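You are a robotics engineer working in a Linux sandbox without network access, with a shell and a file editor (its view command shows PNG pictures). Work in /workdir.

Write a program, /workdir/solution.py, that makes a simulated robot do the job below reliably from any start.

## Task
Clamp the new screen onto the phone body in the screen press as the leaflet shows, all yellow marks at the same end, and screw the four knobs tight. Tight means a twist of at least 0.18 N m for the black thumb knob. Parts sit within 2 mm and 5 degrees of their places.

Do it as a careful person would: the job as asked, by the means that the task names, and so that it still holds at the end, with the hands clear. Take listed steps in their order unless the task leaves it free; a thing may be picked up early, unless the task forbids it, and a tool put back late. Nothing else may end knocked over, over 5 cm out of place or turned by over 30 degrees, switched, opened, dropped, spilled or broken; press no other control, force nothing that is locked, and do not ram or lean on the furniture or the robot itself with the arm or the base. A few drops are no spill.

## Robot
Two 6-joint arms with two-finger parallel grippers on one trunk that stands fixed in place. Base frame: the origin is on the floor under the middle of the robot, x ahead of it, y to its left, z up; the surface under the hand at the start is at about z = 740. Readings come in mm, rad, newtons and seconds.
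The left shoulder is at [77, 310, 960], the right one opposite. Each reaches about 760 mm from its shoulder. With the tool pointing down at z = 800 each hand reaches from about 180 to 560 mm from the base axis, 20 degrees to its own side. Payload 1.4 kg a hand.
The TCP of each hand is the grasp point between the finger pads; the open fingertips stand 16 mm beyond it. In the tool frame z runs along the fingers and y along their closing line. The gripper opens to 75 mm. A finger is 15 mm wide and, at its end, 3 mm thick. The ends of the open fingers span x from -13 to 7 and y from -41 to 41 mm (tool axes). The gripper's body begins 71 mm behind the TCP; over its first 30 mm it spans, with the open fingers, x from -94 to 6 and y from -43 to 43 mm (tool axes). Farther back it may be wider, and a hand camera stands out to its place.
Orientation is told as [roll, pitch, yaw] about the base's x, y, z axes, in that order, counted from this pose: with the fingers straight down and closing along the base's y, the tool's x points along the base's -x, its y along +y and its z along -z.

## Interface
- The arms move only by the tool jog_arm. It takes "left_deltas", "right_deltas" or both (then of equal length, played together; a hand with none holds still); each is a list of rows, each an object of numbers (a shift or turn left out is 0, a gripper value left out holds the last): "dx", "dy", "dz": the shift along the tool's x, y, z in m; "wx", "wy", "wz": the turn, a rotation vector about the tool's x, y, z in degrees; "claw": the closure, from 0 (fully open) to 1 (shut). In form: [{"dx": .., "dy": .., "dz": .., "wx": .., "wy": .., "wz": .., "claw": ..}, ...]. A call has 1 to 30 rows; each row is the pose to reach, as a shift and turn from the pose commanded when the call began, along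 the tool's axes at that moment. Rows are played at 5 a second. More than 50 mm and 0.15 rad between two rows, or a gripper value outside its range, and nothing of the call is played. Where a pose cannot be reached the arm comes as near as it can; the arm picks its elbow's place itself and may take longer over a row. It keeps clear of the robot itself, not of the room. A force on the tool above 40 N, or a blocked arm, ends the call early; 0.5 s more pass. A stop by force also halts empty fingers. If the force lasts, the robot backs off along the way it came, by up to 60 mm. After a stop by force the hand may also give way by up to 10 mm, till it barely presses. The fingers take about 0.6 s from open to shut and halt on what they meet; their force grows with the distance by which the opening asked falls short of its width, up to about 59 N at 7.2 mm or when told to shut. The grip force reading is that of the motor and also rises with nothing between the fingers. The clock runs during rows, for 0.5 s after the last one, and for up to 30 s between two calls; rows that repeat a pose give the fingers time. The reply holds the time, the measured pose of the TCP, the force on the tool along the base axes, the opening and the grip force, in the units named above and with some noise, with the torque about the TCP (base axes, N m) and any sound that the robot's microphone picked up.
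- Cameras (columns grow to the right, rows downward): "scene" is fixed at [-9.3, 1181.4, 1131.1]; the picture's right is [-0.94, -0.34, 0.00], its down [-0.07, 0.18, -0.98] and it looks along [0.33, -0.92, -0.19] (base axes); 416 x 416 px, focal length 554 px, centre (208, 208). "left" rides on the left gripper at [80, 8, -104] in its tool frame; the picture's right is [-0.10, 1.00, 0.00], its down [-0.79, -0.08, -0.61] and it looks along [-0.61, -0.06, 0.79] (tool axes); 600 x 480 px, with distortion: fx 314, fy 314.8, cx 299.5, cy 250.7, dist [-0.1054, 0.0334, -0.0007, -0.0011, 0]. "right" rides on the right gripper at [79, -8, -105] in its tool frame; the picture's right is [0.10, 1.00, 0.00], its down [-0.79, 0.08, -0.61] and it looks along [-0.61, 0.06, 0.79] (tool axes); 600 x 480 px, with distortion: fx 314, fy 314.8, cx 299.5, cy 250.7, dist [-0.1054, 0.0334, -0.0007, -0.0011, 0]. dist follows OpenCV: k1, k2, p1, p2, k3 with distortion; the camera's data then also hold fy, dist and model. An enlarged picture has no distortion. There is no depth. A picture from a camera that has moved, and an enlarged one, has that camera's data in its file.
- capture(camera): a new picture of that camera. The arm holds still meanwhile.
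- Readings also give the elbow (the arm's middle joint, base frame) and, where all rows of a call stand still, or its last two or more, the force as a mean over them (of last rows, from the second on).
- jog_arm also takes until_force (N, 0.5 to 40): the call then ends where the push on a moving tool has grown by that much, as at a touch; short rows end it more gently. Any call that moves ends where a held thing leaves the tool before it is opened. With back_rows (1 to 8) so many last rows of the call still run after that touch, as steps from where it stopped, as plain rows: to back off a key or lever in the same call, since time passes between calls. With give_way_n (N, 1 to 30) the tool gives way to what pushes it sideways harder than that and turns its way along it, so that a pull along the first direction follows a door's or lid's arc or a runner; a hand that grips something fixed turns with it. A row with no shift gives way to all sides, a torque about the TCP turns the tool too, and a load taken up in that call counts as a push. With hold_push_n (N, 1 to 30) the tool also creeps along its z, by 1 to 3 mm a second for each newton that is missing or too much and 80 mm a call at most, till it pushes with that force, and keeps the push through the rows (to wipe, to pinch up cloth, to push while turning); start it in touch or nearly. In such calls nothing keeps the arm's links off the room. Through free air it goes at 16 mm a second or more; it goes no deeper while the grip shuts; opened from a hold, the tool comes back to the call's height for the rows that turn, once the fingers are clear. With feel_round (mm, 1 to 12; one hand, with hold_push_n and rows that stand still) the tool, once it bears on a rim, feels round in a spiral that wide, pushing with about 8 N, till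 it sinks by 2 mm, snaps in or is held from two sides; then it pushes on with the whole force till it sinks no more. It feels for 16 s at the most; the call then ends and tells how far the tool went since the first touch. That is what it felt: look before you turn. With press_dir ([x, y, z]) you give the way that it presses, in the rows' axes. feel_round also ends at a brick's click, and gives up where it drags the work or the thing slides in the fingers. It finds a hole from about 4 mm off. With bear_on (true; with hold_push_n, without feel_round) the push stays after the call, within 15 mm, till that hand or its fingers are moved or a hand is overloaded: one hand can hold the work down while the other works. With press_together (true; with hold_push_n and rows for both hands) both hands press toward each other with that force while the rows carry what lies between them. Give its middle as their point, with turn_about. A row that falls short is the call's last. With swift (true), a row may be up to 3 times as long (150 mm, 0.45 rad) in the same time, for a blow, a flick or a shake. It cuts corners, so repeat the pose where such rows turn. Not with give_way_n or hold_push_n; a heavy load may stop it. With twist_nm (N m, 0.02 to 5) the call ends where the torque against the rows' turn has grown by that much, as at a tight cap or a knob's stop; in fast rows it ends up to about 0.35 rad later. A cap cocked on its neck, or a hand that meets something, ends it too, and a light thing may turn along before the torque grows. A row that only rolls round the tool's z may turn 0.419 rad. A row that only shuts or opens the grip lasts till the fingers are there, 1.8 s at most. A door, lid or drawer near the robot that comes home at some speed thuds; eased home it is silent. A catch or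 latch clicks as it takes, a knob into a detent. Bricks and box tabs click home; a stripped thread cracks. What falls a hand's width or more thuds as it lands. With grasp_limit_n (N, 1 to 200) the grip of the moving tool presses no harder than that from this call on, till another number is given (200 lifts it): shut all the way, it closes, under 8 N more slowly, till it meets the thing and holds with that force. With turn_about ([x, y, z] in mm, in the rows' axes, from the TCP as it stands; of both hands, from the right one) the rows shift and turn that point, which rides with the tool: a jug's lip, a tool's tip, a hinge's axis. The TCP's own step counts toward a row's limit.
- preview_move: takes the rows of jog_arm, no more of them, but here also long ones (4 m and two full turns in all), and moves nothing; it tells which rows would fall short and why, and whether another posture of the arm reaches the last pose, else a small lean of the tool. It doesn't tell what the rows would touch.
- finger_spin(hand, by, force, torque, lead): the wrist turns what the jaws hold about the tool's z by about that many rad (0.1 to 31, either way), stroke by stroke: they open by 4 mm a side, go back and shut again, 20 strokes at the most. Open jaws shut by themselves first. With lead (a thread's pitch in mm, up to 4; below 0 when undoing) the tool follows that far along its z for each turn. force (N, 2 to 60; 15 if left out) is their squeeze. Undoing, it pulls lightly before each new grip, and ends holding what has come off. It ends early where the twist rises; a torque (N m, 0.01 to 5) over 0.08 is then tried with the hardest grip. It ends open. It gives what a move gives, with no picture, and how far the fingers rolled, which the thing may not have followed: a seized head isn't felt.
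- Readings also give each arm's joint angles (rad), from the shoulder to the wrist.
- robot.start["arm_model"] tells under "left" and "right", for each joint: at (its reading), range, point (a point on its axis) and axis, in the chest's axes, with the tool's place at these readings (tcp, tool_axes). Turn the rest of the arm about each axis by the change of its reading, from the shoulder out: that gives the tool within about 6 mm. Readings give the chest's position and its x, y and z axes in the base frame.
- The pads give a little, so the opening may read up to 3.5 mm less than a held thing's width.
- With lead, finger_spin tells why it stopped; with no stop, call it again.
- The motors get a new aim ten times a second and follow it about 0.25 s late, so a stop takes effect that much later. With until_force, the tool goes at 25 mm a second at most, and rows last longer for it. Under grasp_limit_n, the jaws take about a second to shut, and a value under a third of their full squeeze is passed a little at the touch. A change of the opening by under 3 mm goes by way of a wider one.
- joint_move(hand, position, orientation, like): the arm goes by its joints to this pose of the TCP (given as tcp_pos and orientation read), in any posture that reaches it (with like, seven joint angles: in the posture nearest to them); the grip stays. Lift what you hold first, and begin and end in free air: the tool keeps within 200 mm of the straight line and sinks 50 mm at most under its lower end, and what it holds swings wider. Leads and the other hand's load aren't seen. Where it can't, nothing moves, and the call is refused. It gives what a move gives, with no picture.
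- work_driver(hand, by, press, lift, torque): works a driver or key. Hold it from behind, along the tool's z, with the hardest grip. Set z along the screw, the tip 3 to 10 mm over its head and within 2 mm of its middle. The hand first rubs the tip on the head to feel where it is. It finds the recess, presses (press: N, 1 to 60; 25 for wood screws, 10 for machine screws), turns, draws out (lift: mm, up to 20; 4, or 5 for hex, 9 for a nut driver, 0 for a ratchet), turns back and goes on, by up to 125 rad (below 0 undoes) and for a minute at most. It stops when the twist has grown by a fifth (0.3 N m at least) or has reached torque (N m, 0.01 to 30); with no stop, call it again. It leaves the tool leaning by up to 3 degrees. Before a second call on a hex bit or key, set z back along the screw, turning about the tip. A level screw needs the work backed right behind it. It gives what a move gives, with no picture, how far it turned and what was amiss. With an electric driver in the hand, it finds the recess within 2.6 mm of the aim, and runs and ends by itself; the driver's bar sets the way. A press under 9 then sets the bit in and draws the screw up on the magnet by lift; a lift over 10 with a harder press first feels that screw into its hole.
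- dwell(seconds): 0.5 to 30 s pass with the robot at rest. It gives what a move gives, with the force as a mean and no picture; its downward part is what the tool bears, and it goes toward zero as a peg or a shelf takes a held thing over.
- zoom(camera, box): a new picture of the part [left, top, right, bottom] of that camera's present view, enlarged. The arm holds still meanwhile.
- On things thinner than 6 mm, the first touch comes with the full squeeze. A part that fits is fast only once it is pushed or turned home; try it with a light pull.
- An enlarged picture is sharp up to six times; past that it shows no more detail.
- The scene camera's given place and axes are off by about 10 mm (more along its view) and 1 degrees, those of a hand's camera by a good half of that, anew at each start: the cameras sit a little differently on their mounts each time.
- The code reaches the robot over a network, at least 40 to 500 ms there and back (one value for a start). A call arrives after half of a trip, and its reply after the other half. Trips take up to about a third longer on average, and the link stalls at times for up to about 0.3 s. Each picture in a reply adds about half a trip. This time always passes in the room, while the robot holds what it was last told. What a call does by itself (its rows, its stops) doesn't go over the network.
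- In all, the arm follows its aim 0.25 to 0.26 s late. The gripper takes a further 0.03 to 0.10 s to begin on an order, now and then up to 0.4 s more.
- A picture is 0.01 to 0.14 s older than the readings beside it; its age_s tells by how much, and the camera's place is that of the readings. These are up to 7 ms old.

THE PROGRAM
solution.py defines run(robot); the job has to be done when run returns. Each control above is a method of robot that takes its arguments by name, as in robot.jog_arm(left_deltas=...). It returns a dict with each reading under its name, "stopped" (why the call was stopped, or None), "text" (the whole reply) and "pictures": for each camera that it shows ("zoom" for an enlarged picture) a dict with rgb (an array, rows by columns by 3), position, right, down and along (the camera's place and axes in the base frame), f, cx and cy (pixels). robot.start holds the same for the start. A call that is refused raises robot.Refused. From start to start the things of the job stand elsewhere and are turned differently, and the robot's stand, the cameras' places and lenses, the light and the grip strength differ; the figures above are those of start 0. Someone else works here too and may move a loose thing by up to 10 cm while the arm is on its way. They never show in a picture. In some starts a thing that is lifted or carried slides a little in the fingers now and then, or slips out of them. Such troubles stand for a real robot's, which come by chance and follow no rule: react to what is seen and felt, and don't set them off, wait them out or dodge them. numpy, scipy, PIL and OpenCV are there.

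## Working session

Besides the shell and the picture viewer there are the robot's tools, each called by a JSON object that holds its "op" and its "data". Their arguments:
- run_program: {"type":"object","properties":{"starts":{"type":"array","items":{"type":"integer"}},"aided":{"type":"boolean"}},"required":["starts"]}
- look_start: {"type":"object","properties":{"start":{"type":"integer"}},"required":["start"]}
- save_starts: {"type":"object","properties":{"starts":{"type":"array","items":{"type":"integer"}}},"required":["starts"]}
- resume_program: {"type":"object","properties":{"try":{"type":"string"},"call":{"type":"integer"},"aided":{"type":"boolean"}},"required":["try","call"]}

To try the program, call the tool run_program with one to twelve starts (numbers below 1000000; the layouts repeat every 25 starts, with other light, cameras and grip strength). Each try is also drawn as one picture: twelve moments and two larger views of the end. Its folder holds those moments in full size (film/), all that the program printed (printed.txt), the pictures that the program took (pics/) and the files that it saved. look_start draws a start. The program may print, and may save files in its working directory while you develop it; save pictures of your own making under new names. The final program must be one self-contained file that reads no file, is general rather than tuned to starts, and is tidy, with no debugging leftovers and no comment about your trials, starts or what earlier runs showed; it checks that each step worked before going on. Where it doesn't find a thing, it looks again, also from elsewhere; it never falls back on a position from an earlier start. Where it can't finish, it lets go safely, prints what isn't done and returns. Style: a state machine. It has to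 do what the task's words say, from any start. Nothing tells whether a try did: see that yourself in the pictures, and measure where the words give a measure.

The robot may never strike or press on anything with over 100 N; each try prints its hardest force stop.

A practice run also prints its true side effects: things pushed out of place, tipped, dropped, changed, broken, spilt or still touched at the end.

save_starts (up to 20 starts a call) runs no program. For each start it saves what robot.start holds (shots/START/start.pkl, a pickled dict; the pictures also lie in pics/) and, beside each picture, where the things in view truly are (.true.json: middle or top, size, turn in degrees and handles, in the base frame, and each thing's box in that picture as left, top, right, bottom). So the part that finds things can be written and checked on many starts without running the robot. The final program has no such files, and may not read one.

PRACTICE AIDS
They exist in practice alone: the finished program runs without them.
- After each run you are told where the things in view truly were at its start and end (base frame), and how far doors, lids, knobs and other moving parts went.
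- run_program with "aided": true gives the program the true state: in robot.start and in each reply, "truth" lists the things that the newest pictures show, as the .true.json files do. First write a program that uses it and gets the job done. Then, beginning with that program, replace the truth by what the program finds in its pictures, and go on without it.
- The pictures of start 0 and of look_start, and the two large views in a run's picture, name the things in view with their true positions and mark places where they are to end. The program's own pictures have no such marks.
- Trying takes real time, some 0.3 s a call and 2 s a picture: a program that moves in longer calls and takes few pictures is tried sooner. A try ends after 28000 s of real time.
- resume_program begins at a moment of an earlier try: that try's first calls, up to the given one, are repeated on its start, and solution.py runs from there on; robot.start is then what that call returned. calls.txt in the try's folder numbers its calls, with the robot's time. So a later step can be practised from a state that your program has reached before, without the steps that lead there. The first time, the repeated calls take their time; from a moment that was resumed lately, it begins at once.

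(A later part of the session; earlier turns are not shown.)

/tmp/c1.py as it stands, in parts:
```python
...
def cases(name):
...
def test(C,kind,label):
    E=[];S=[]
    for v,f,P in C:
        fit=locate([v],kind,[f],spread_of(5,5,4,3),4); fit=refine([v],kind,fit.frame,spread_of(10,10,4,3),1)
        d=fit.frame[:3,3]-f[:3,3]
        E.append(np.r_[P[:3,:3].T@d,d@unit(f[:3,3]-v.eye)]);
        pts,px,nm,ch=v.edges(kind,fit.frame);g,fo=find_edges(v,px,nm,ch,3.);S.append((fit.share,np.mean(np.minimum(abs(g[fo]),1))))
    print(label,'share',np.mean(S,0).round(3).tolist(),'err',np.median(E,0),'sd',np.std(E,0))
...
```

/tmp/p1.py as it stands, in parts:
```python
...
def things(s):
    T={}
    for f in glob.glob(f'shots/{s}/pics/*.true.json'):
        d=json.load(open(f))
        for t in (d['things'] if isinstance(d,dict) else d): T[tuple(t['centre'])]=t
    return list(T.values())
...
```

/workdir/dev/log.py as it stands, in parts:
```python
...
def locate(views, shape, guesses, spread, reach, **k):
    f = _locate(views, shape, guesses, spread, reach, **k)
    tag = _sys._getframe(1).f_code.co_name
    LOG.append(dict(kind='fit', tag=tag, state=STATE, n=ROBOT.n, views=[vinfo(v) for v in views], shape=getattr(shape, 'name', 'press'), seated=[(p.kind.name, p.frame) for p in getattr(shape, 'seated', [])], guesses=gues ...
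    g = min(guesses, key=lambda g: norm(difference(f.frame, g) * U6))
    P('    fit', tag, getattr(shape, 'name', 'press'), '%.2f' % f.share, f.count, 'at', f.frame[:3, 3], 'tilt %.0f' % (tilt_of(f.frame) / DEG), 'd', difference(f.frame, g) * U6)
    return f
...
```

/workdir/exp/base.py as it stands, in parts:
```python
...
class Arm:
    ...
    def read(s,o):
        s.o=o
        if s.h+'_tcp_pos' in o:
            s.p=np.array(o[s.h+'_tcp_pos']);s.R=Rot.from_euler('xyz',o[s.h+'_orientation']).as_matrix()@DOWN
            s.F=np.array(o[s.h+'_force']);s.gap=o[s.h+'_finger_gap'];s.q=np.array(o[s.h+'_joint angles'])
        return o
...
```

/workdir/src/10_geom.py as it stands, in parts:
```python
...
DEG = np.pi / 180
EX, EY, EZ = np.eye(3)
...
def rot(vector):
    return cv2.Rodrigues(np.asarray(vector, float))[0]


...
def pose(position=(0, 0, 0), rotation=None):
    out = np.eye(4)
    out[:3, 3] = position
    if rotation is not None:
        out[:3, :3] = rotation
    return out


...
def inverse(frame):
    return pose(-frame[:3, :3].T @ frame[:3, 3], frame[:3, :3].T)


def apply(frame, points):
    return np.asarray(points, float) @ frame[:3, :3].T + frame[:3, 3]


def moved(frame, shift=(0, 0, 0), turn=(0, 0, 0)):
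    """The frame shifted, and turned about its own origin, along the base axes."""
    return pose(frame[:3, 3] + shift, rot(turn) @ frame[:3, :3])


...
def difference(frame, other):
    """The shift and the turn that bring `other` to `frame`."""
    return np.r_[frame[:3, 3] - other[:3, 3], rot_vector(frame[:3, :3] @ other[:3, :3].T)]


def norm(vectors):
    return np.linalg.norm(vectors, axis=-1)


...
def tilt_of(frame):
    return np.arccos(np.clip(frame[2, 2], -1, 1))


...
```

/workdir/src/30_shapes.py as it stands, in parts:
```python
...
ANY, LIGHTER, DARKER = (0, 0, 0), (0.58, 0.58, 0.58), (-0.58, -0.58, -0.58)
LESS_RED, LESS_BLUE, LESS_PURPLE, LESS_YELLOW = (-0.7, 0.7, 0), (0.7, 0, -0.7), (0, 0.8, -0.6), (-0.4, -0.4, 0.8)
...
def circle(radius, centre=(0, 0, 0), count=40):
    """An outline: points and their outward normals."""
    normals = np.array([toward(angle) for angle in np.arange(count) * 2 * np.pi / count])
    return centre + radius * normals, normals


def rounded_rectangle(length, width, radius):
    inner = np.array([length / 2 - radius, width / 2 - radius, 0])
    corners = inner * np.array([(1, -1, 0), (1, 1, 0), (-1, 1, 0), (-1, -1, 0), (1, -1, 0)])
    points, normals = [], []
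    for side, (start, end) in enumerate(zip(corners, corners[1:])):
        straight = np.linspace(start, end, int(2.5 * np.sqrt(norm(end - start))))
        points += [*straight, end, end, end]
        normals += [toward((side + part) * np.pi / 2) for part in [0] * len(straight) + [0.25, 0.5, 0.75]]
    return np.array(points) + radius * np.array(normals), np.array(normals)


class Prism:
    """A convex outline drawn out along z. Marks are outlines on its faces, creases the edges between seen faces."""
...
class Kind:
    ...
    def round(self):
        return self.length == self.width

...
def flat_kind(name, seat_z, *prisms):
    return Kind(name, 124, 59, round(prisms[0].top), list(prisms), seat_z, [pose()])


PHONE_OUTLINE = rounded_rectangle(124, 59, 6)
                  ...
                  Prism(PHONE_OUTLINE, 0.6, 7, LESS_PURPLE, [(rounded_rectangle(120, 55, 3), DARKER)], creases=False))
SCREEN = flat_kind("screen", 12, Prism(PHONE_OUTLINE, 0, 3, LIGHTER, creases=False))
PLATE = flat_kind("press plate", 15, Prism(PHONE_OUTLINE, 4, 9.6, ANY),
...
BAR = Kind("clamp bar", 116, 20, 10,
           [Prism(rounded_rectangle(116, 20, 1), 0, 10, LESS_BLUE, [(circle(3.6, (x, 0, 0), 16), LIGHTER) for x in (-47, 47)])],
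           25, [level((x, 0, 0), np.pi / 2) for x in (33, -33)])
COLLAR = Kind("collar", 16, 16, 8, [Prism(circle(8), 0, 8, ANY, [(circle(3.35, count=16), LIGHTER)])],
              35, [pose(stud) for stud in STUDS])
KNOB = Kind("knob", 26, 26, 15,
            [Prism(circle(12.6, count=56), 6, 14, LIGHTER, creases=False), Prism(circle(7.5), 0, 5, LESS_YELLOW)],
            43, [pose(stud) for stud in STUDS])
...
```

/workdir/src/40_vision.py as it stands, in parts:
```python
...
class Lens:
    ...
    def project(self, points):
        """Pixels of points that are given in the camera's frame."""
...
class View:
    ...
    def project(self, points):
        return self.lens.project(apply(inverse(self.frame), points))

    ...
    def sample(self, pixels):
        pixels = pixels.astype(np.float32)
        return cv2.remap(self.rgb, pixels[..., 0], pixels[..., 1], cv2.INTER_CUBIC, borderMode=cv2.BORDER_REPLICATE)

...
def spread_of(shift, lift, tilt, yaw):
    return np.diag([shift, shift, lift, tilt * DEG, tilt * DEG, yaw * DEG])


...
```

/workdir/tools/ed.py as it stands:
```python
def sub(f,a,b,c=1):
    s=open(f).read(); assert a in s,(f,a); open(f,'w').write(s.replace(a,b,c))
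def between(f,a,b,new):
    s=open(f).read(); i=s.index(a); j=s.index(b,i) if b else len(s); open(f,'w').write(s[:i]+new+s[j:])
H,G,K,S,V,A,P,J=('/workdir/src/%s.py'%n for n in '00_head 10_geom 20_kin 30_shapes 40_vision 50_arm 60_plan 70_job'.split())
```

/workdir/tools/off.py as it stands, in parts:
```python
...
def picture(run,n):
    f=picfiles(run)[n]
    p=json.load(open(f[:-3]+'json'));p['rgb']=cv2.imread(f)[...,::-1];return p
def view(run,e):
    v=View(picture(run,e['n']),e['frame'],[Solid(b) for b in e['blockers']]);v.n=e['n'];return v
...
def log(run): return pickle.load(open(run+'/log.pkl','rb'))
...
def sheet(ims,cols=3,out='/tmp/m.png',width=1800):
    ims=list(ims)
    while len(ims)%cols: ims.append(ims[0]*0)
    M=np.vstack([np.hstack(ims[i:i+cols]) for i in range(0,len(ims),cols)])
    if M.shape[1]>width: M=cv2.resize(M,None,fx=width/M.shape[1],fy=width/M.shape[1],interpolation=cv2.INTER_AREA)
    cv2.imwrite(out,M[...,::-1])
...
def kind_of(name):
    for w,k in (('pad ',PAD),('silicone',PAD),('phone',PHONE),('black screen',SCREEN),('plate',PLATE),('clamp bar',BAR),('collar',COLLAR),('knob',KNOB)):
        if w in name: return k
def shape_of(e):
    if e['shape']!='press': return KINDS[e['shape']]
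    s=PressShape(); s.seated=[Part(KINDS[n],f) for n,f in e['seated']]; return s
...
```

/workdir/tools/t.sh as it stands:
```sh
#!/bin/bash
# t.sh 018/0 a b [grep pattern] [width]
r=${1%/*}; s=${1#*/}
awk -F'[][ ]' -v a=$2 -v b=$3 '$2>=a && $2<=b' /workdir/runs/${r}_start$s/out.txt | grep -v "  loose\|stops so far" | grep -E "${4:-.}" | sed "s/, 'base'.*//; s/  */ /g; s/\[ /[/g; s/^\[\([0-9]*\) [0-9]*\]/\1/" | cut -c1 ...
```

View /tmp/m.png

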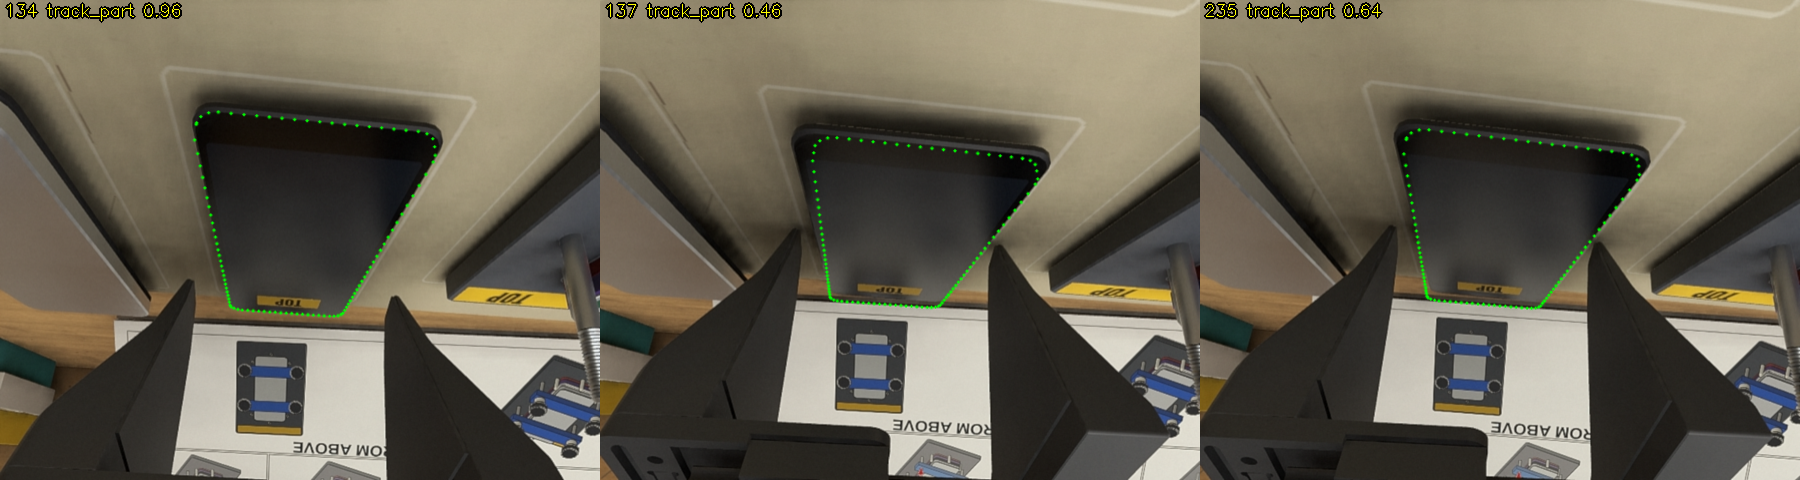

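```bash
cd /workdir && cat > /tmp/c3.py <<'E'
__name__='x';exec(open('/tmp/c1.py').read())
C=cases('screen')
TR=[]
for r in sorted(glob.glob('runs/018_start*')):
    F=[e for e in log(r) if e['kind']=='fit' and e['shape']=='screen' and e['tag']=='track_part']
    TR+=[(view(r,e['views'][0]),e) for e in F[:4]]
def both(L,W,R,b,t,mode):
    o=rounded_rectangle(L,W,R)
    if mode=='top': return [Prism(o,t-.1,t,LIGHTER,creases=False)]
    if mode=='any': return [Prism(o,b,t,ANY)]
    if mode=='lit': return [Prism(o,b,t,LIGHTER)]
    if mode=='mark': return [Prism(o,b,t,ANY,[(rounded_rectangle(L-.3,W-.3,R),LIGHTER)],creases=False)]
for a in eval(sys.argv[1]):
    k=flat_kind('s',12,*both(*a)); test(C,k,a)
    S=[locate([v],k,e['guesses'],spread_of(6,2.5,1,3),14) for v,e in TR]; s=np.array([f.share for f in S]); print('     track %.3f min %.2f'%(s.mean(),s.min()),'tilt %.2f'%np.mean([tilt_of(f.frame)/DEG for f in S]))
E
python3 /tmp/c3.py "[(123.6,58.6,6,.3,2.8,m) for m in ('top','any','lit','mark')]+[(124,59,6,.3,2.8,m) for m in ('any','mark')]"
```

```text
(123.6, 58.6, 6, 0.3, 2.8, 'top') share [0.84, 0.268] err [ 1.22 -0.02 -0.48  1.4 ] sd [1.69 0.4  0.54 1.65]
     track 0.859 min 0.57 tilt 0.62
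(123.6, 58.6, 6, 0.3, 2.8, 'any') share [0.839, 0.343] err [ 1.54 -0.09 -0.34  1.67] sd [1.14 0.31 0.5  1.1 ]
     track 0.791 min 0.56 tilt 0.79
(123.6, 58.6, 6, 0.3, 2.8, 'lit') share [0.766, 0.323] err [ 1.47 -0.04 -0.35  1.63] sd [1.1  0.32 0.5  1.08]
     track 0.760 min 0.57 tilt 0.81
(123.6, 58.6, 6, 0.3, 2.8, 'mark') share [0.862, 0.306] err [ 1.23 -0.01 -0.28  1.47] sd [1.23 0.32 0.45 1.17]
     track 0.835 min 0.62 tilt 0.78
(124, 59, 6, 0.3, 2.8, 'any') share [0.842, 0.342] err [ 2.25 -0.17 -0.61  2.59] sd [1.22 0.32 0.56 1.19]
     track 0.797 min 0.57 tilt 0.75
(124, 59, 6, 0.3, 2.8, 'mark') share [0.863, 0.309] err [ 1.88 -0.07 -0.6   2.31] sd [1.32 0.34 0.51 1.27]
     track 0.839 min 0.62 tilt 0.78
```

```bash
cd /workdir && python3 /tmp/c3.py "[(123,58,6,.3,2.8,'mark'),(122.5,58,6,.3,2.8,'mark'),(123,58,7,.3,2.8,'mark'),(122,58,6,.3,2.8,'mark'),(123,57.6,6,.3,2.8,'mark'),(122.7,57.7,6,.3,2.8,'top'),(122.7,57.7,7,.3,2.8,'top')]"
python3 - <<'E'
exec(open('/workdir/tools/off.py').read())
r='runs/018_start9';ims=[]
for r,n,box in(('runs/018_start9',156,(150,50,410,150)),('runs/018_start9',156,(200,250,460,350)),('runs/018_start17',137,(190,100,450,200)),('runs/018_start9',158,(160,40,420,140))):
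    im=picture(r,n)['rgb'];s=im.shape[1]/600;b=(np.array(box)*s).astype(int)
    ims.append(cv2.resize((255*(im[b[1]:b[3],b[0]:b[2]]/255.)**.6).astype('uint8'),(900,346),interpolation=cv2.INTER_CUBIC))
sheet(ims,2)
E
```

```text
(123, 58, 6, 0.3, 2.8, 'mark') share [0.877, 0.304] err [0.21 0.07 0.21 0.09] sd [0.98 0.32 0.4  0.94]
     track 0.833 min 0.68 tilt 0.72
(122.5, 58, 6, 0.3, 2.8, 'mark') share [0.873, 0.3] err [ 0.03  0.08  0.23 -0.07] sd [0.99 0.32 0.4  0.95]
     track 0.835 min 0.68 tilt 0.66
(123, 58, 7, 0.3, 2.8, 'mark') share [0.852, 0.316] err [ 0.01  0.05  0.35 -0.1 ] sd [1.01 0.36 0.43 0.97]
     track 0.821 min 0.61 tilt 0.65
(122, 58, 6, 0.3, 2.8, 'mark') share [0.87, 0.297] err [-0.13  0.08  0.24 -0.21] sd [1.   0.31 0.4  0.96]
     track 0.827 min 0.68 tilt 0.66
(123, 57.6, 6, 0.3, 2.8, 'mark') share [0.877, 0.319] err [-0.49  0.13  0.55 -0.6 ] sd [0.95 0.32 0.39 0.89]
     track 0.837 min 0.61 tilt 0.68
(122.7, 57.7, 6, 0.3, 2.8, 'top') share [0.85, 0.247] err [0.14 0.09 0.32 0.06] sd [1.4  0.39 0.46 1.33]
     track 0.842 min 0.56 tilt 0.70
(122.7, 57.7, 7, 0.3, 2.8, 'top') share [0.835, 0.265] err [ 0.06  0.1   0.39 -0.12] sd [1.41 0.37 0.44 1.34]
     track 0.841 min 0.56 tilt 0.80
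```

View /tmp/m.png

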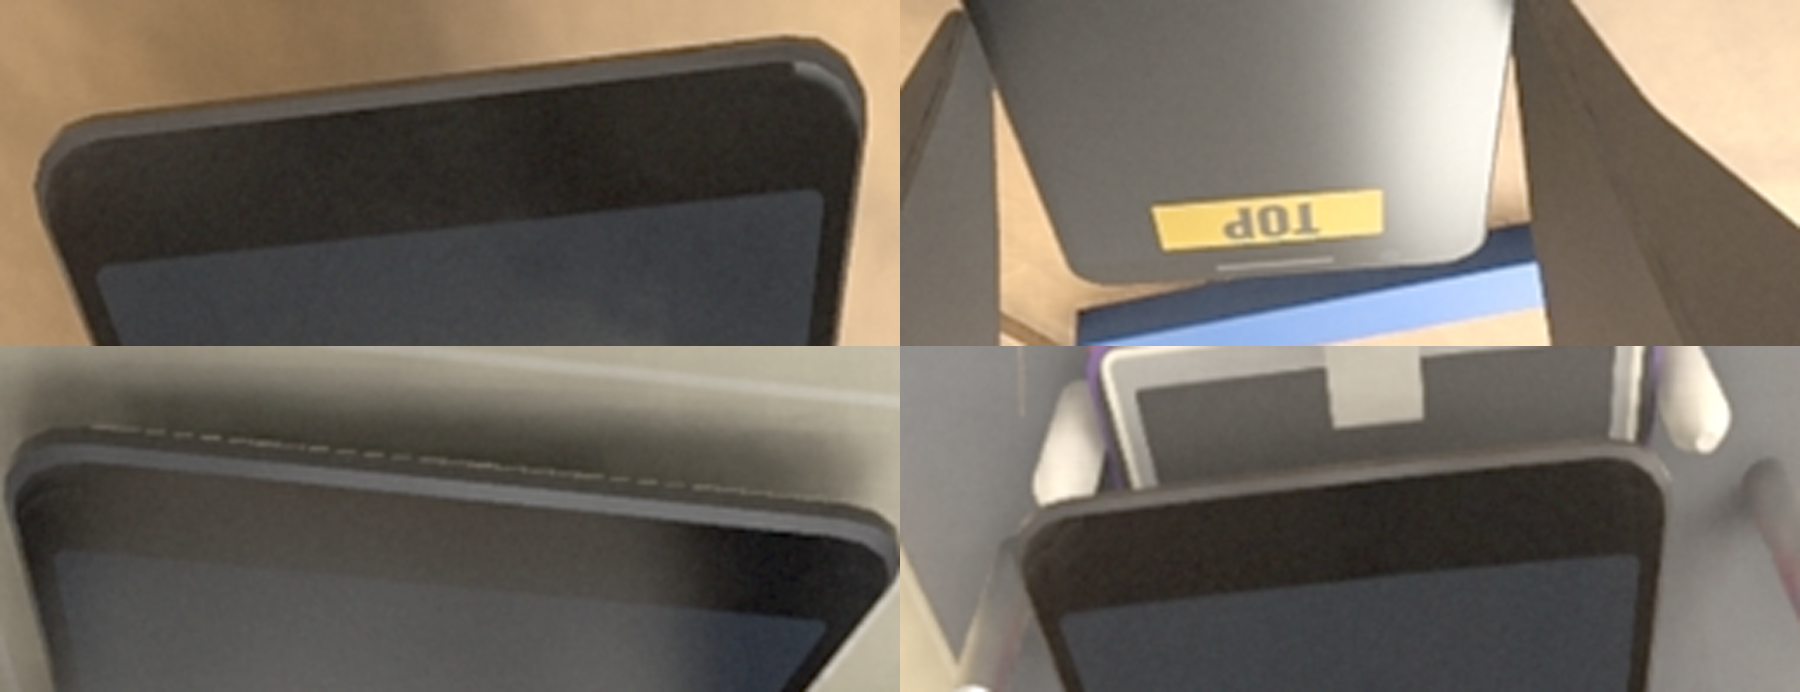

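```bash
cd /workdir && python3 - <<'E'
exec(open('/workdir/tools/off.py').read())
k=flat_kind('s',12,Prism(rounded_rectangle(124,59,6),1,2,ANY,creases=False),Prism(rounded_rectangle(122,57,5),2.95,3,LIGHTER,creases=False))
ims=[]
for s in (0,1,3,9,10,17):
    r='runs/018_start%d'%s
    e=[e for e in log(r) if e['kind']=='fit' and e['shape']=='screen' and e['tag']=='measure'][-1]
    v=view(r,e['views'][0]);f=locate([v],k,[e['frame']],spread_of(5,5,3,3),5)
    g=np.dstack([*np.meshgrid(np.arange(-66,66,.2),np.arange(-33,33,.2)),np.full((330,660),3.)])
    im=v.sample(v.project(apply(f.frame,g))).clip(0,255); ims.append((255*(im/255)**.5).astype('uint8'))
    b=im[...,2]; px=gaussian_filter1d(b[40:90].mean(0),1.5,order=1);py=gaussian_filter1d(b[:,100:500].mean(1),1.5,order=1)
    print(s,'%.2f'%f.share,'x',(35+px[35:150].argmax())*.2-66,(520+px[520:625].argmin())*.2-66,'y',(26+py[26:60].argmax())*.2-33,(270+py[270:304].argmin())*.2-33)
sheet(ims,3,width=1500)
E
```

```text
0 0.85 x -52.2 54.2 y -27.0 26.6
1 0.90 x -52.2 54.2 y -26.8 26.6
3 0.62 x -52.4 54.2 y -26.6 27.0
9 0.53 x -52.2 54.0 y -26.8 26.800000000000004
10 0.88 x -52.0 54.400000000000006 y -27.0 26.800000000000004
17 0.84 x -52.0 54.400000000000006 y -27.4 26.800000000000004
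```

View /tmp/m.png

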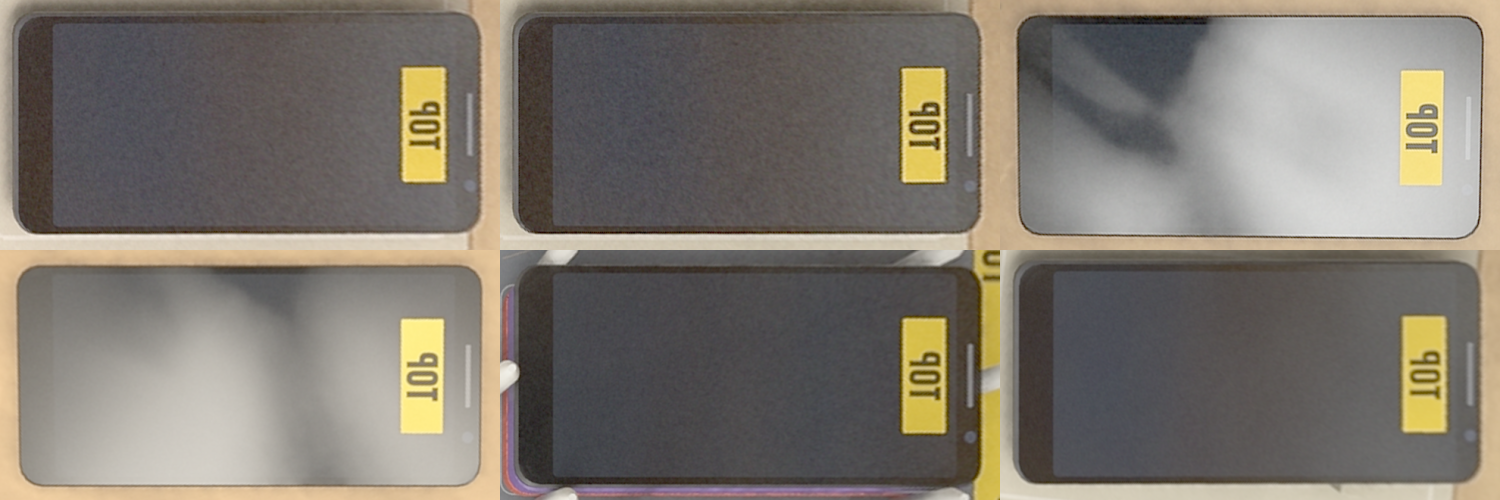

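```bash
cd /workdir && cat > /tmp/c3.py <<'E'
__name__='x';exec(open('/tmp/c1.py').read())
C=cases('screen')
TR=[]
for r in sorted(glob.glob('runs/018_start*')):
    F=[e for e in log(r) if e['kind']=='fit' and e['shape']=='screen' and e['tag']=='track_part']
    TR+=[(view(r,e['views'][0]),e) for e in F[:4]]
def rr(L,W,R,x=0):
    p,n=rounded_rectangle(L,W,R);return p+x*EX,n
lab=(rr(11.6,30.2,.2,45.9),LESS_YELLOW)
M={'A':[Prism(rr(122,57,5),2.9,3,LIGHTER,[lab],creases=False),Prism(rr(124,59,6),1,2,ANY,creases=False)],
'A2':[Prism(rr(122,57,5),2.9,3,LIGHTER,[lab],creases=False),Prism(rr(123.6,58.6,6),.7,2,ANY,creases=False)],
'B':[Prism(rr(122.7,58,6),.3,2.8,ANY,[(rr(122.4,57.7,6),LIGHTER),lab],creases=False)],
'C':[Prism(rr(123.2,58.4,6),.5,2.8,ANY,[(rr(122.2,57.2,5.3),LIGHTER),lab],creases=False)],
'D':[Prism(rr(122.4,57.4,5.4),2.8,2.9,LIGHTER,[lab],creases=False)]}
for a,p in M.items():
    k=flat_kind('s',12,*p); test(C,k,a)
    S=[locate([v],k,e['guesses'],spread_of(6,2.5,1,3),14) for v,e in TR]; s=np.array([f.share for f in S]); print('     track %.3f min %.2f'%(s.mean(),s.min()),'tilt %.2f'%np.mean([tilt_of(f.frame)/DEG for f in S]))
E
python3 /tmp/c3.py
```

```text
A share [0.808, 0.451] err [-0.21  0.01  0.31 -0.25] sd [1.09 0.37 0.55 1.13]
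     track 0.754 min 0.53 tilt 0.58
A2 share [0.821, 0.434] err [-0.56  0.04  0.51 -0.7 ] sd [1.02 0.36 0.47 1.04]
     track 0.768 min 0.52 tilt 0.59
B share [0.895, 0.304] err [0.11 0.05 0.2  0.02] sd [0.94 0.32 0.41 0.93]
     track 0.854 min 0.66 tilt 0.57
C share [0.834, 0.411] err [ 0.04  0.05  0.25 -0.06] sd [0.76 0.33 0.39 0.76]
     track 0.787 min 0.58 tilt 0.62
D share [0.893, 0.284] err [-0.32  0.05  0.41 -0.44] sd [0.9  0.35 0.45 0.95]
     track 0.884 min 0.68 tilt 0.48
```

```bash
cd /workdir && python3 - <<'E'
exec(open('tools/ed.py').read())
sub(S,'def rounded_rectangle(length, width, radius):','def rounded_rectangle(length, width, radius, centre=(0, 0, 0)):')
sub(S,'return np.array(points) + radius * np.array(normals), np.array(normals)','return centre + np.array(points) + radius * np.array(normals), np.array(normals)')
sub(S,'''SCREEN = flat_kind("screen", 12, Prism(PHONE_OUTLINE, 0, 3, LIGHTER, creases=False))''',
'''GLASS, LABEL = rounded_rectangle(122.4, 57.7, 6), rounded_rectangle(11.6, 30.2, 0.2, (45.9, 0, 0))
SCREEN = flat_kind("screen", 12, Prism(rounded_rectangle(122.7, 58, 6), 0.3, 2.8, ANY,
                                       [(GLASS, LIGHTER), (LABEL, LESS_YELLOW)], creases=False))''')
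sub(S,'''[Prism(rounded_rectangle(116, 20, 1), 0, 10, LESS_BLUE, [(circle(3.6, (x, 0, 0), 16), LIGHTER) for x in (-47, 47)])],''',
'''[Prism(rounded_rectangle(115.7, 19.8, 0.7), 0.5, 9.7, LESS_BLUE,
                  [(circle(3.4, (x, 0, 0), 16), LIGHTER) for x in (-47, 47)])],''')
sub(S,'Prism(circle(8), 0, 8','Prism(circle(8.08), 0, 8')
E
cat > /tmp/v1.py <<'E'
exec(open('/workdir/tools/off.py').read())
np.set_printoptions(precision=1)
def judge(v,kind,expected):
    guesses=[expected]+[expected@pose(EZ*lift/2,rot(axis*side*lift/size)) for axis,size in ((EY,kind.length),(EX,kind.width)) for side in(1,-1) for lift in (5,10,16,22)]+[moved(expected,EZ*z) for z in (4,8,12,18)]
    if kind is BAR: guesses=guesses[:9]+guesses[-4:]
    a=locate([v],kind,guesses[:1],spread_of(2,.3,.3,1.5),3);b=locate([v],kind,guesses[1:],spread_of(2,1,1,1.5),4,keep=4)
    f=lambda fit:'%.2f d%s top %.1f'%(fit.share,difference(fit.frame,expected)[:3],(apply(inverse(expected)@fit.frame,kind.rims)-kind.rims)[:,2].max())
    return f(a)+' | '+f(b)
for name in sys.argv[1:]:
  for r in sorted(glob.glob('runs/018_start*')):
    for e in log(r):
        if e['kind']=='fit' and e['tag']=='sight_seated' and e['state']=='VERIFY' and name in e['shape']:
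            print(r[14:],e['n'],name,'%.2f:'%e['share'],judge(view(r,e['views'][0]),shape_of(e),e['guesses'][0]))
E
python3 /tmp/v1.py screen plate phone pad
```

```text
0 235 screen 0.61: 0.87 d[-0.1  0.1  0.3] top 0.4 | 0.92 d[-0.7  0.4  1.5] top 2.1
1 157 screen 0.85: 0.83 d[-0.2  0.3  0.3] top 0.5 | 0.88 d[-0.9  1.1  1.8] top 2.8
10 167 screen 0.46: 0.83 d[-0.5 -0.   0.2] top 0.4 | 0.88 d[-0.9  0.3  1.1] top 1.5
10 169 screen 0.47: 0.93 d[-0.5 -0.4  0.2] top 0.3 | 0.92 d[-1.2 -0.6  0.9] top 1.4
10 200 screen 0.51: 0.83 d[-0.7 -0.   0.1] top 0.4 | 0.88 d[-1.3  0.3  1.1] top 1.5
11 172 screen 0.74: 0.88 d[-0.2  0.   0.3] top 0.5 | 0.92 d[-0.9  0.3  1.5] top 2.0
14 172 screen 0.62: 0.86 d[-0.3 -0.   0.5] top 0.8 | 0.88 d[-1.1  0.2  1.7] top 2.0
2 166 screen 0.52: 0.80 d[-0.5 -0.   0. ] top 0.3 | 0.84 d[-0.9  0.2  0.9] top 1.3
3 170 screen 0.75: 0.85 d[-0.2 -0.1  0.3] top 0.5 | 0.90 d[-1.2  0.6  2.1] top 2.9
5 155 screen 0.91: 0.83 d[-0.3  0.2  0.7] top 1.0 | 0.87 d[-1.2  0.5  2. ] top 2.8
9 169 screen 0.70: 0.48 d[-2.3 -0.3 -0.2] top 0.6 | 0.85 d[-4.3  0.4  4.7] top 9.6
9 171 screen 0.63: 0.55 d[-0.9  0.8 -0.3] top 1.3 | 0.86 d[-4.6  0.2  5.5] top 10.6
0 277 plate 0.74: 0.75 d[-0.8  0.2 -0.1] top 0.0 | 0.73 d[-1.   1.4  3.1] top 5.4
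10 243 plate 0.76: 0.76 d[-0.9  0.6 -0.1] top -0.1 | 0.72 d[-0.8  0.9  1.4] top 4.5
11 213 plate 0.86: 0.82 d[-0.8  0.5 -0.2] top -0.1 | 0.85 d[-0.7  0.7  0.9] top 2.0
14 218 plate 0.94: 0.94 d[ 0.  -0.2 -0.1] top -0.0 | 0.94 d[-0.1 -0.2  0.3] top 0.7
2 214 plate 0.77: 0.78 d[-0.9  0.4 -0. ] top 0.0 | 0.69 d[-0.8  0.9  1.5] top 3.2
3 217 plate 0.77: 0.77 d[-0.6  0.5  0. ] top 0.5 | 0.77 d[-0.8  0.7  0.5] top 1.0
5 205 plate 0.79: 0.81 d[ 0.1  0.3 -0.4] top 0.1 | 0.81 d[0.5 1.1 2.2] top 6.3
0 159 phone 0.86: 0.86 d[-0.3  0.2  0.3] top 0.6 | 0.86 d[-0.5  0.3  0.8] top 0.9
1 127 phone 0.90: 0.89 d[ 0.2 -0.3  0.2] top 0.4 | 0.89 d[-0.1 -0.2  0.7] top 0.8
10 137 phone 0.82: 0.82 d[-0.1  0.4  0.2] top 0.6 | 0.82 d[-0.3  0.6  0.8] top 0.9
11 131 phone 0.91: 0.91 d[0.1 0.2 0.3] top 0.5 | 0.90 d[0.  0.2 0.6] top 1.2
14 135 phone 0.78: 0.81 d[-0.5  0.5  0.6] top 1.1 | 0.87 d[-0.8  0.7  2. ] top 2.4
17 127 phone 0.80: 0.78 d[ 0.1 -0.4  0.4] top 0.7 | 0.77 d[-0.4 -0.1  1.3] top 1.8
2 135 phone 0.84: 0.86 d[-0.1 -0.   0.4] top 0.8 | 0.86 d[-0.4  0.1  1.2] top 1.3
3 125 phone 0.87: 0.87 d[-0.3  0.4  0.1] top 0.3 | 0.87 d[-0.5  0.5  0.6] top 0.7
5 127 phone 0.91: 0.94 d[ 0.2 -0.3  0.4] top 0.9 | 0.94 d[ 0.  -0.2  1.2] top 1.6
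7 169 phone 0.86: 0.85 d[-0.2 -0.3  0.3] top 0.6 | 0.83 d[-0.4 -0.1  1. ] top 1.1
9 127 phone 0.92: 0.92 d[-0.5  0.2  0.3] top 0.7 | 0.93 d[-0.8  0.3  1. ] top 1.1
0 100 pad 0.70: 0.73 d[ 0.   0.1 -0.4] top 0.0 | 0.76 d[-0.3  0.  -0.7] top -0.3
1 100 pad 0.72: 0.73 d[-0.4  0.1 -0.4] top -0.2 | 0.77 d[-0.3 -0.2 -1.2] top -0.5
10 109 pad 0.76: 0.77 d[-0.7  0.3 -0.2] top -0.1 | 0.77 d[-0.5  0.2 -0.7] top -0.3
11 105 pad 0.78: 0.78 d[-0.6  0.2 -0.3] top -0.2 | 0.79 d[-0.4  0.1 -0.7] top -0.4
14 104 pad 0.77: 0.77 d[-0.4 -0.3 -0.3] top -0.2 | 0.77 d[-0.3 -0.4 -0.6] top -0.2
17 101 pad 0.66: 0.66 d[-0.6  0.2 -0.1] top 0.1 | 0.65 d[-0.2 -0.3 -0.8] top -0.1
2 106 pad 0.73: 0.76 d[-0.4  0.4 -0.1] top -0.1 | 0.77 d[-0.3  0.3 -0.4] top -0.0
3 98 pad 0.78: 0.78 d[-0.5 -0.4 -0.4] top -0.3 | 0.81 d[-0.5 -0.4 -0.3] top -0.0
5 99 pad 0.78: 0.79 d[-0.6  0.1 -0.3] top -0.2 | 0.81 d[-0.5  0.  -0.8] top -0.3
7 102 pad 0.64: 0.68 d[-0.5 -0.1 -0.3] top -0.2 | 0.70 d[-0.3 -0.2 -0.8] top -0.3
9 102 pad 0.72: 0.73 d[-0.4 -0.2 -0.2] top -0.1 | 0.75 d[-0.3 -0.2 -0.4] top -0.1
```

```bash
cd /workdir && python3 /tmp/v1.py bar; tools/t.sh 018/5 220 235 "REL|lower|set_gap"; echo; tools/t.sh 018/2 440 450;  tools/t.sh 018/2 560 594 "MEAS|fit m"| head -8;  tools/t.sh 018/20 0 39 "fit"
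```

```text
0 319 bar 0.59: 0.78 d[-0.8  0.3 -0.2] top -0.1 | 0.79 d[-1.4  0.4  0.5] top 1.3
0 348 bar 0.83: 0.84 d[ 0.  -0.2 -0.2] top -0.1 | 0.85 d[-0.3 -0.1  0.8] top 2.0
10 282 bar 0.82: 0.79 d[-0.4  0.3 -0.1] top -0.1 | 0.81 d[-0.3  0.3 -0.1] top 0.5
10 341 bar 0.65: 0.79 d[-0.8  0.6 -0.1] top -0.0 | 0.79 d[-1.4  0.8  0.7] top 1.2
11 274 bar 0.82: 0.81 d[-0.1 -0.  -0.1] top -0.1 | 0.84 d[-0.7  0.   1.1] top 2.7
11 588 bar 0.66: 0.79 d[-0.8  0.6 -0.1] top -0.0 | 0.80 d[-0.8  0.6 -0.2] top 0.1
14 254 bar 0.67: 0.79 d[-0.9  0.2 -0.1] top -0.0 | 0.80 d[-0.7  0.2 -0.2] top 0.3
14 281 bar 0.85: 0.83 d[-0.4  0.5 -0.2] top -0.2 | 0.83 d[-0.3  0.6 -0.6] top 0.2
2 251 bar 0.66: 0.77 d[-0.3  0.1 -0.1] top -0.0 | 0.77 d[-0.8  0.2  0.7] top 1.3
2 278 bar 0.83: 0.79 d[-0.9  0.8 -0.1] top -0.0 | 0.82 d[-1.3  1.   1.1] top 2.3
3 288 bar 0.82: 0.80 d[-0.5  0.3 -0.1] top -0.1 | 0.80 d[-0.3  0.3 -0.4] top 0.3
3 330 bar 0.67: 0.83 d[-1.1  0.3 -0.1] top 0.0 | 0.84 d[-1.9  0.4  0.8] top 2.1
5 233 bar 0.70: 0.59 d[ 3.3 -0.1  0.2] top 0.2 | 0.83 d[-0.7 -0.5  6.1] top 7.0
5 235 bar 0.64: 0.53 d[ 3.5 -0.5  0.2] top 0.2 | 0.79 d[ 1.4 -0.4  3.5] top 5.2
5 267 bar 0.67: 0.78 d[-0.5  0.  -0.1] top -0.0 | 0.78 d[-1.1  0.1  0.9] top 1.9
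5 294 bar 0.84: 0.86 d[-0.9  0.7 -0.2] top -0.2 | 0.87 d[-0.8  0.7 -0.6] top 0.4
220 REL hover [3.3 1.8 61.5] axis [-1.5 0.3] grip [2. -0.3 -0.3] true ([3.0, 2.0, 62.0], 90.0, 1
225 REL touch_down [-0.5 -2. 46.1] axis [0.1 0.5] grip [2. -0.3 -0.3] true ([0.0, -1.0, 47.0], 90.0, 1
226 lower tip [564. 140.1 789. ] lag [-3. 33. 36. -40. 2. -0.] F [5.2 0.2 9.7] gap 18.9
227 REL insert [-0.2 -2.1 29.5] axis [0.1 0.6] grip [1.9 -0.4 -0.4] true ([0.0, -1.0, 30.0], 90.0, 0
228 lower tip [564.2 140.1 788.7] lag [-3. 43. 39. -51. 3. -1.] F [5. -0.2 11.1] gap 18.9
229 REL insert [-0. -2.1 29.5] axis [-0.1 0.6] grip [1.9 -0.3 -0.4] true ([0.0, -1.0, 30.0], 90.0, 0
230 set_gap tip [564.9 139.7 785.4] lag [-3. -0. -14. 20. 4. -1.] F [-1.6 0.6 0.9] gap 34.8

440 fit sight_grip collar 0.95 54 at [509.8 68.6 793.5] tilt 1 d [-0.3 -0.2 -0.2 0.3 0.6 -0. ]
440 fit sight_press press 0.79 84 at [541. 116.9 759.8] tilt 0 d [-0.5 -1.5 0.1 0.2 0.1 -0.2]
440 REL insert [-0.6 0.3 33.8] axis [0.5 -1. ] grip [1.3 -0.3 -0.9] true ([0.0, 0.0, 33.0], 128.0, 2
441 set_gap tip [510.4 64.9 794.9] lag [3. 4. -0. 0. 9. 3.] F [-4.9 3. 1.2] gap 29.5
442 VERIFY collar [509.9 68.5 797.5]
444 fit sight_press press 0.74 197 at [543.5 118.5 759.9] tilt 0 d [2.5 1.6 0.1 0.1 0. 0. ]
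445 fit sight_seated collar 0.90 75 at [512.3 70.7 794.9] tilt 0 d [-0.6 0.9 0. 0. -0.1 -0.3]
445 CHOOSE collar [509.9 68.5 797.5]
445 MEASURE collar [669.6 51.2 752. ]
449 fit measure collar 0.98 163 at [663. 47.6 751. ] tilt 0 d [-6.6 -3.7 3. -0.2 -0.3 -0.8]
449 SETBACK MEASURE a collar cannot be reached
449 RECOVER collar [663. 47.6 755. ]
450 CHOOSE collar [663. 47.6 755. ]
450 MEASURE collar [658.6 374.3 752. ]
561 fit measure collar 0.97 162 at [663.1 47.9 750.4] tilt 0 d [-4.3 -1.4 2.4 -0.1 -0.3 0.2]
561 SETBACK MEASURE a collar cannot be reached
562 MEASURE collar [481.6 115.6 765. ]
566 fit measure collar 0.56 93 at [471.9 108.9 761. ] tilt 90 d [-5.7 -6.3 -4. 12.8 1.1 -3.1]
566 MEASURE collar [480.9 142.9 789. ]
570 fit measure collar 0.49 81 at [505.4 117.4 721.4] tilt 80 d [20.6 -25.1 -67.6 14.1 8.7 2.4]
570 MEASURE collar [486.8 86.8 776. ]
574 fit measure collar 0.54 91 at [480.8 99. 766. ] tilt 42 d [-3.1 12.5 -7.2 0.8 -2.5 -4.5]
10 fit spot_press press 0.88 336 at [591.9 150.7 762.6] tilt 1 d [5.9 0.7 2.6 0.9 -0.2 -0.5]
12 fit calibrate press 0.83 355 at [589.7 144.9 760.5] tilt 0 d [-1.2 -0.1 0.4 -0.2 0. 0.2]
14 fit calibrate press 0.75 319 at [591.7 148.6 759.6] tilt 1 d [1.8 3. -0.4 0.3 -0.5 0.5]
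16 fit calibrate press 0.82 352 at [590.9 148. 760.1] tilt 0 d [0.7 1.9 0.2 -0.2 -0.2 0.4]
18 fit calibrate press 0.81 342 at [590.7 147. 759.3] tilt 0 d [1.1 -0.1 -0.5 0.1 0.1 0.1]
20 fit calibrate press 0.82 349 at [591.1 146.6 759.2] tilt 0 d [1.4 -0.2 -0.6 0.1 0.2 0. ]
22 fit calibrate press 0.83 357 at [589. 143.1 759.1] tilt 0 d [-0.9 -3.2 -0.7 0. -0.1 -0.4]
24 fit calibrate press 0.77 328 at [590.1 145.8 759.9] tilt 0 d [0.1 0.4 0.1 0. -0.1 0. ]
26 fit calibrate press 0.84 360 at [589.7 146.6 759.1] tilt 0 d [-0.3 1. -0.7 -0.2 -0.2 -0. ]
33 fit spot_press press 0.89 383 at [592.6 167.3 774.4] tilt 3 d [-1.4 -8.7 -5.6 2.4 -1.6 0.4]
35 fit calibrate press 0.82 349 at [591.5 143. 761.4] tilt 0 d [2.3 -2.6 1.6 0.1 -0.4 -0.4]
37 fit calibrate press 0.86 369 at [587.2 142.6 761.5] tilt 0 d [-0.9 0.5 1.6 -0.1 -0.1 -0.2]
39 fit calibrate press 0.80 341 at [587.6 140.1 761.3] tilt 1 d [-0.2 -1.1 1.4 0.1 -0.6 -0.2]
```

```bash
cd /workdir && cat /tmp/p1.py; cp /tmp/p1.py tools/p1.py; cat tools/layouts.py | head -20; ls shots | tr '\n' ' '
```

```text
exec(open('/workdir/tools/off.py').read())
class A(Arm):
    def __init__(s,side): s.side=side;s.sign=1 if side=='left' else -1
Lf,Rt=A('left'),A('right')
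def things(s):
    T={}
    for f in glob.glob(f'shots/{s}/pics/*.true.json'):
        d=json.load(open(f))
        for t in (d['things'] if isinstance(d,dict) else d): T[tuple(t['centre'])]=t
    return list(T.values())
for s in map(int,sys.argv[1:]):
    b=Bench();T=things(s)
    c=[t for t in T if 'base' in t['name']][0]['centre'];b.press=b.board=pose((c[0],c[1],760))
    for t in T:
        k=kind_of(t['name'])
        if k: b.loose.append(Part(k,level((*t['centre'][:2],t['foot_top_z'][0]),(t['yaw']+(90 if k.flat else 0))*DEG)))
    out=[];t0=time.time()
    for k in LEAFLET:
        for p in [p for p in b.loose if p.kind is k]:
            o=k.name[:3]
            for it in range(3):
                g=b.plan(Lf,Rt,p)
                if g is None: o+=' NONE';break
                o+=' %s(y%d l%d c%.1f)'%(g.arm.side[0],yaw_of(g.tip)/DEG,round(np.arcsin(-g.tip[2,0])/DEG),g.cost)
                if g.seat is not None:
                    b.loose.remove(p);b.shape.seated.append(Part(k,moved(g.seat,EZ*k.seat_z)))
                    if k is KNOB: st=b.stroke(Lf,b.shape.seated[-1]);o+=' s%d/l%d/j%.2f/%.2f'%(8*len(st)-8,round(np.arcsin(-forward(1,st[0])[2,0])/DEG),min(j[2] for j in st),g.goal[2])
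                    break
                j=b.to_ground(g.arm,p,g.grip,Lf)
                if j is None: o+=' NOSPOT';break
                p.frame=forward(g.arm.sign,j)@g.grip;o+='>%d,%d'%tuple(p.frame[:2,3])
            out.append(o)
    print(s,'%.0fs'%(time.time()-t0),' | '.join(out))
import json,pickle,numpy as np
for s in range(25):
    th={}
    for c in ('scene','left','right'):
        for t in json.load(open(f'shots/{s}/pics/000_{c}.true.json'))['things']:
            th[(t['name'],tuple(t['centre']))]=t
    d=pickle.load(open(f'shots/{s}/start.pkl','rb'))
    print('==',s,'L',d['left_tcp_pos'],'R',d['right_tcp_pos'],'scene',d['pictures']['scene']['position'],d['pictures']['scene']['f'],d['pictures']['scene']['rgb'].shape,'chest',d['chest position'], d['pictures']['left']['f'],d['pictures']['left']['rgb'].shape)
    by={}
    for (n,c),t in th.items(): by.setdefault(n,[]).append(t)
    for n in sorted(by):
        print('   ',n,by[n][0]['size'],' '.join(f"({t['centre'][0]:.0f},{t['centre'][1]:.0f},{t['centre'][2]:.0f}|{t['yaw']:.0f})" for t in by[n]))
0 1 10 11 12 13 14 15 16 17 18 19 2 20 21 22 23 24 3 4 5 6 7 8 9 
```

```bash
cd /workdir && cat > /tmp/far.py <<'E'
import sys;sys.argv=sys.argv[:1];exec(open('tools/p1.py').read())
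im=np.full((1100,1500,3),255,np.uint8)
def px(p): return (int(750-p[1]*1.5),int(1250-p[0]*1.5))
cv2.rectangle(im,px((538-135,420)),px((538+135,-220)),(150,150,150));cv2.rectangle(im,px((450,162)),px((626,38)),(0,0,0))
for sg in(1,-1):
    for r in (654,):cv2.circle(im,px((60,300*sg)),int(r*1.5),(200,200,255))
for s in range(25):
    T=things(s);n={}
    for t in T:
        k=kind_of(t['name'])
        if k and not k.flat:
            n[k.name]=n.get(k.name,0)+1
            c=np.array(t['centre']);d=[norm(c[:2]-[60,300*g]) for g in(1,-1)]
            col={BAR:(255,0,0),COLLAR:(0,160,0),KNOB:(0,0,0)}[k]
            cv2.circle(im,px(c),5,col,-1);cv2.putText(im,str(s),np.add(px(c),5),0,.45,col)
            if min(d)>560: print(s,k.name,c,np.round(d))
    if sum(n.values())<10: print('  (%d sees %d)'%(s,sum(n.values())),end='')
cv2.imwrite('/tmp/m.png',im[150:1000])
E
python3 /tmp/far.py
```

```text
1 collar [ 654. -243.  744.] [805. 597.]
2 collar [657.  28. 752.] [656. 681.]
3 collar [671. 147. 752.] [630. 757.]
13 collar [661.  42. 752.] [654. 691.]
15 collar [668. 147. 752.] [627. 755.]
18 collar [689. -36. 744.] [713. 682.]
19 clamp bar [647. 394. 753.] [594. 909.]
```

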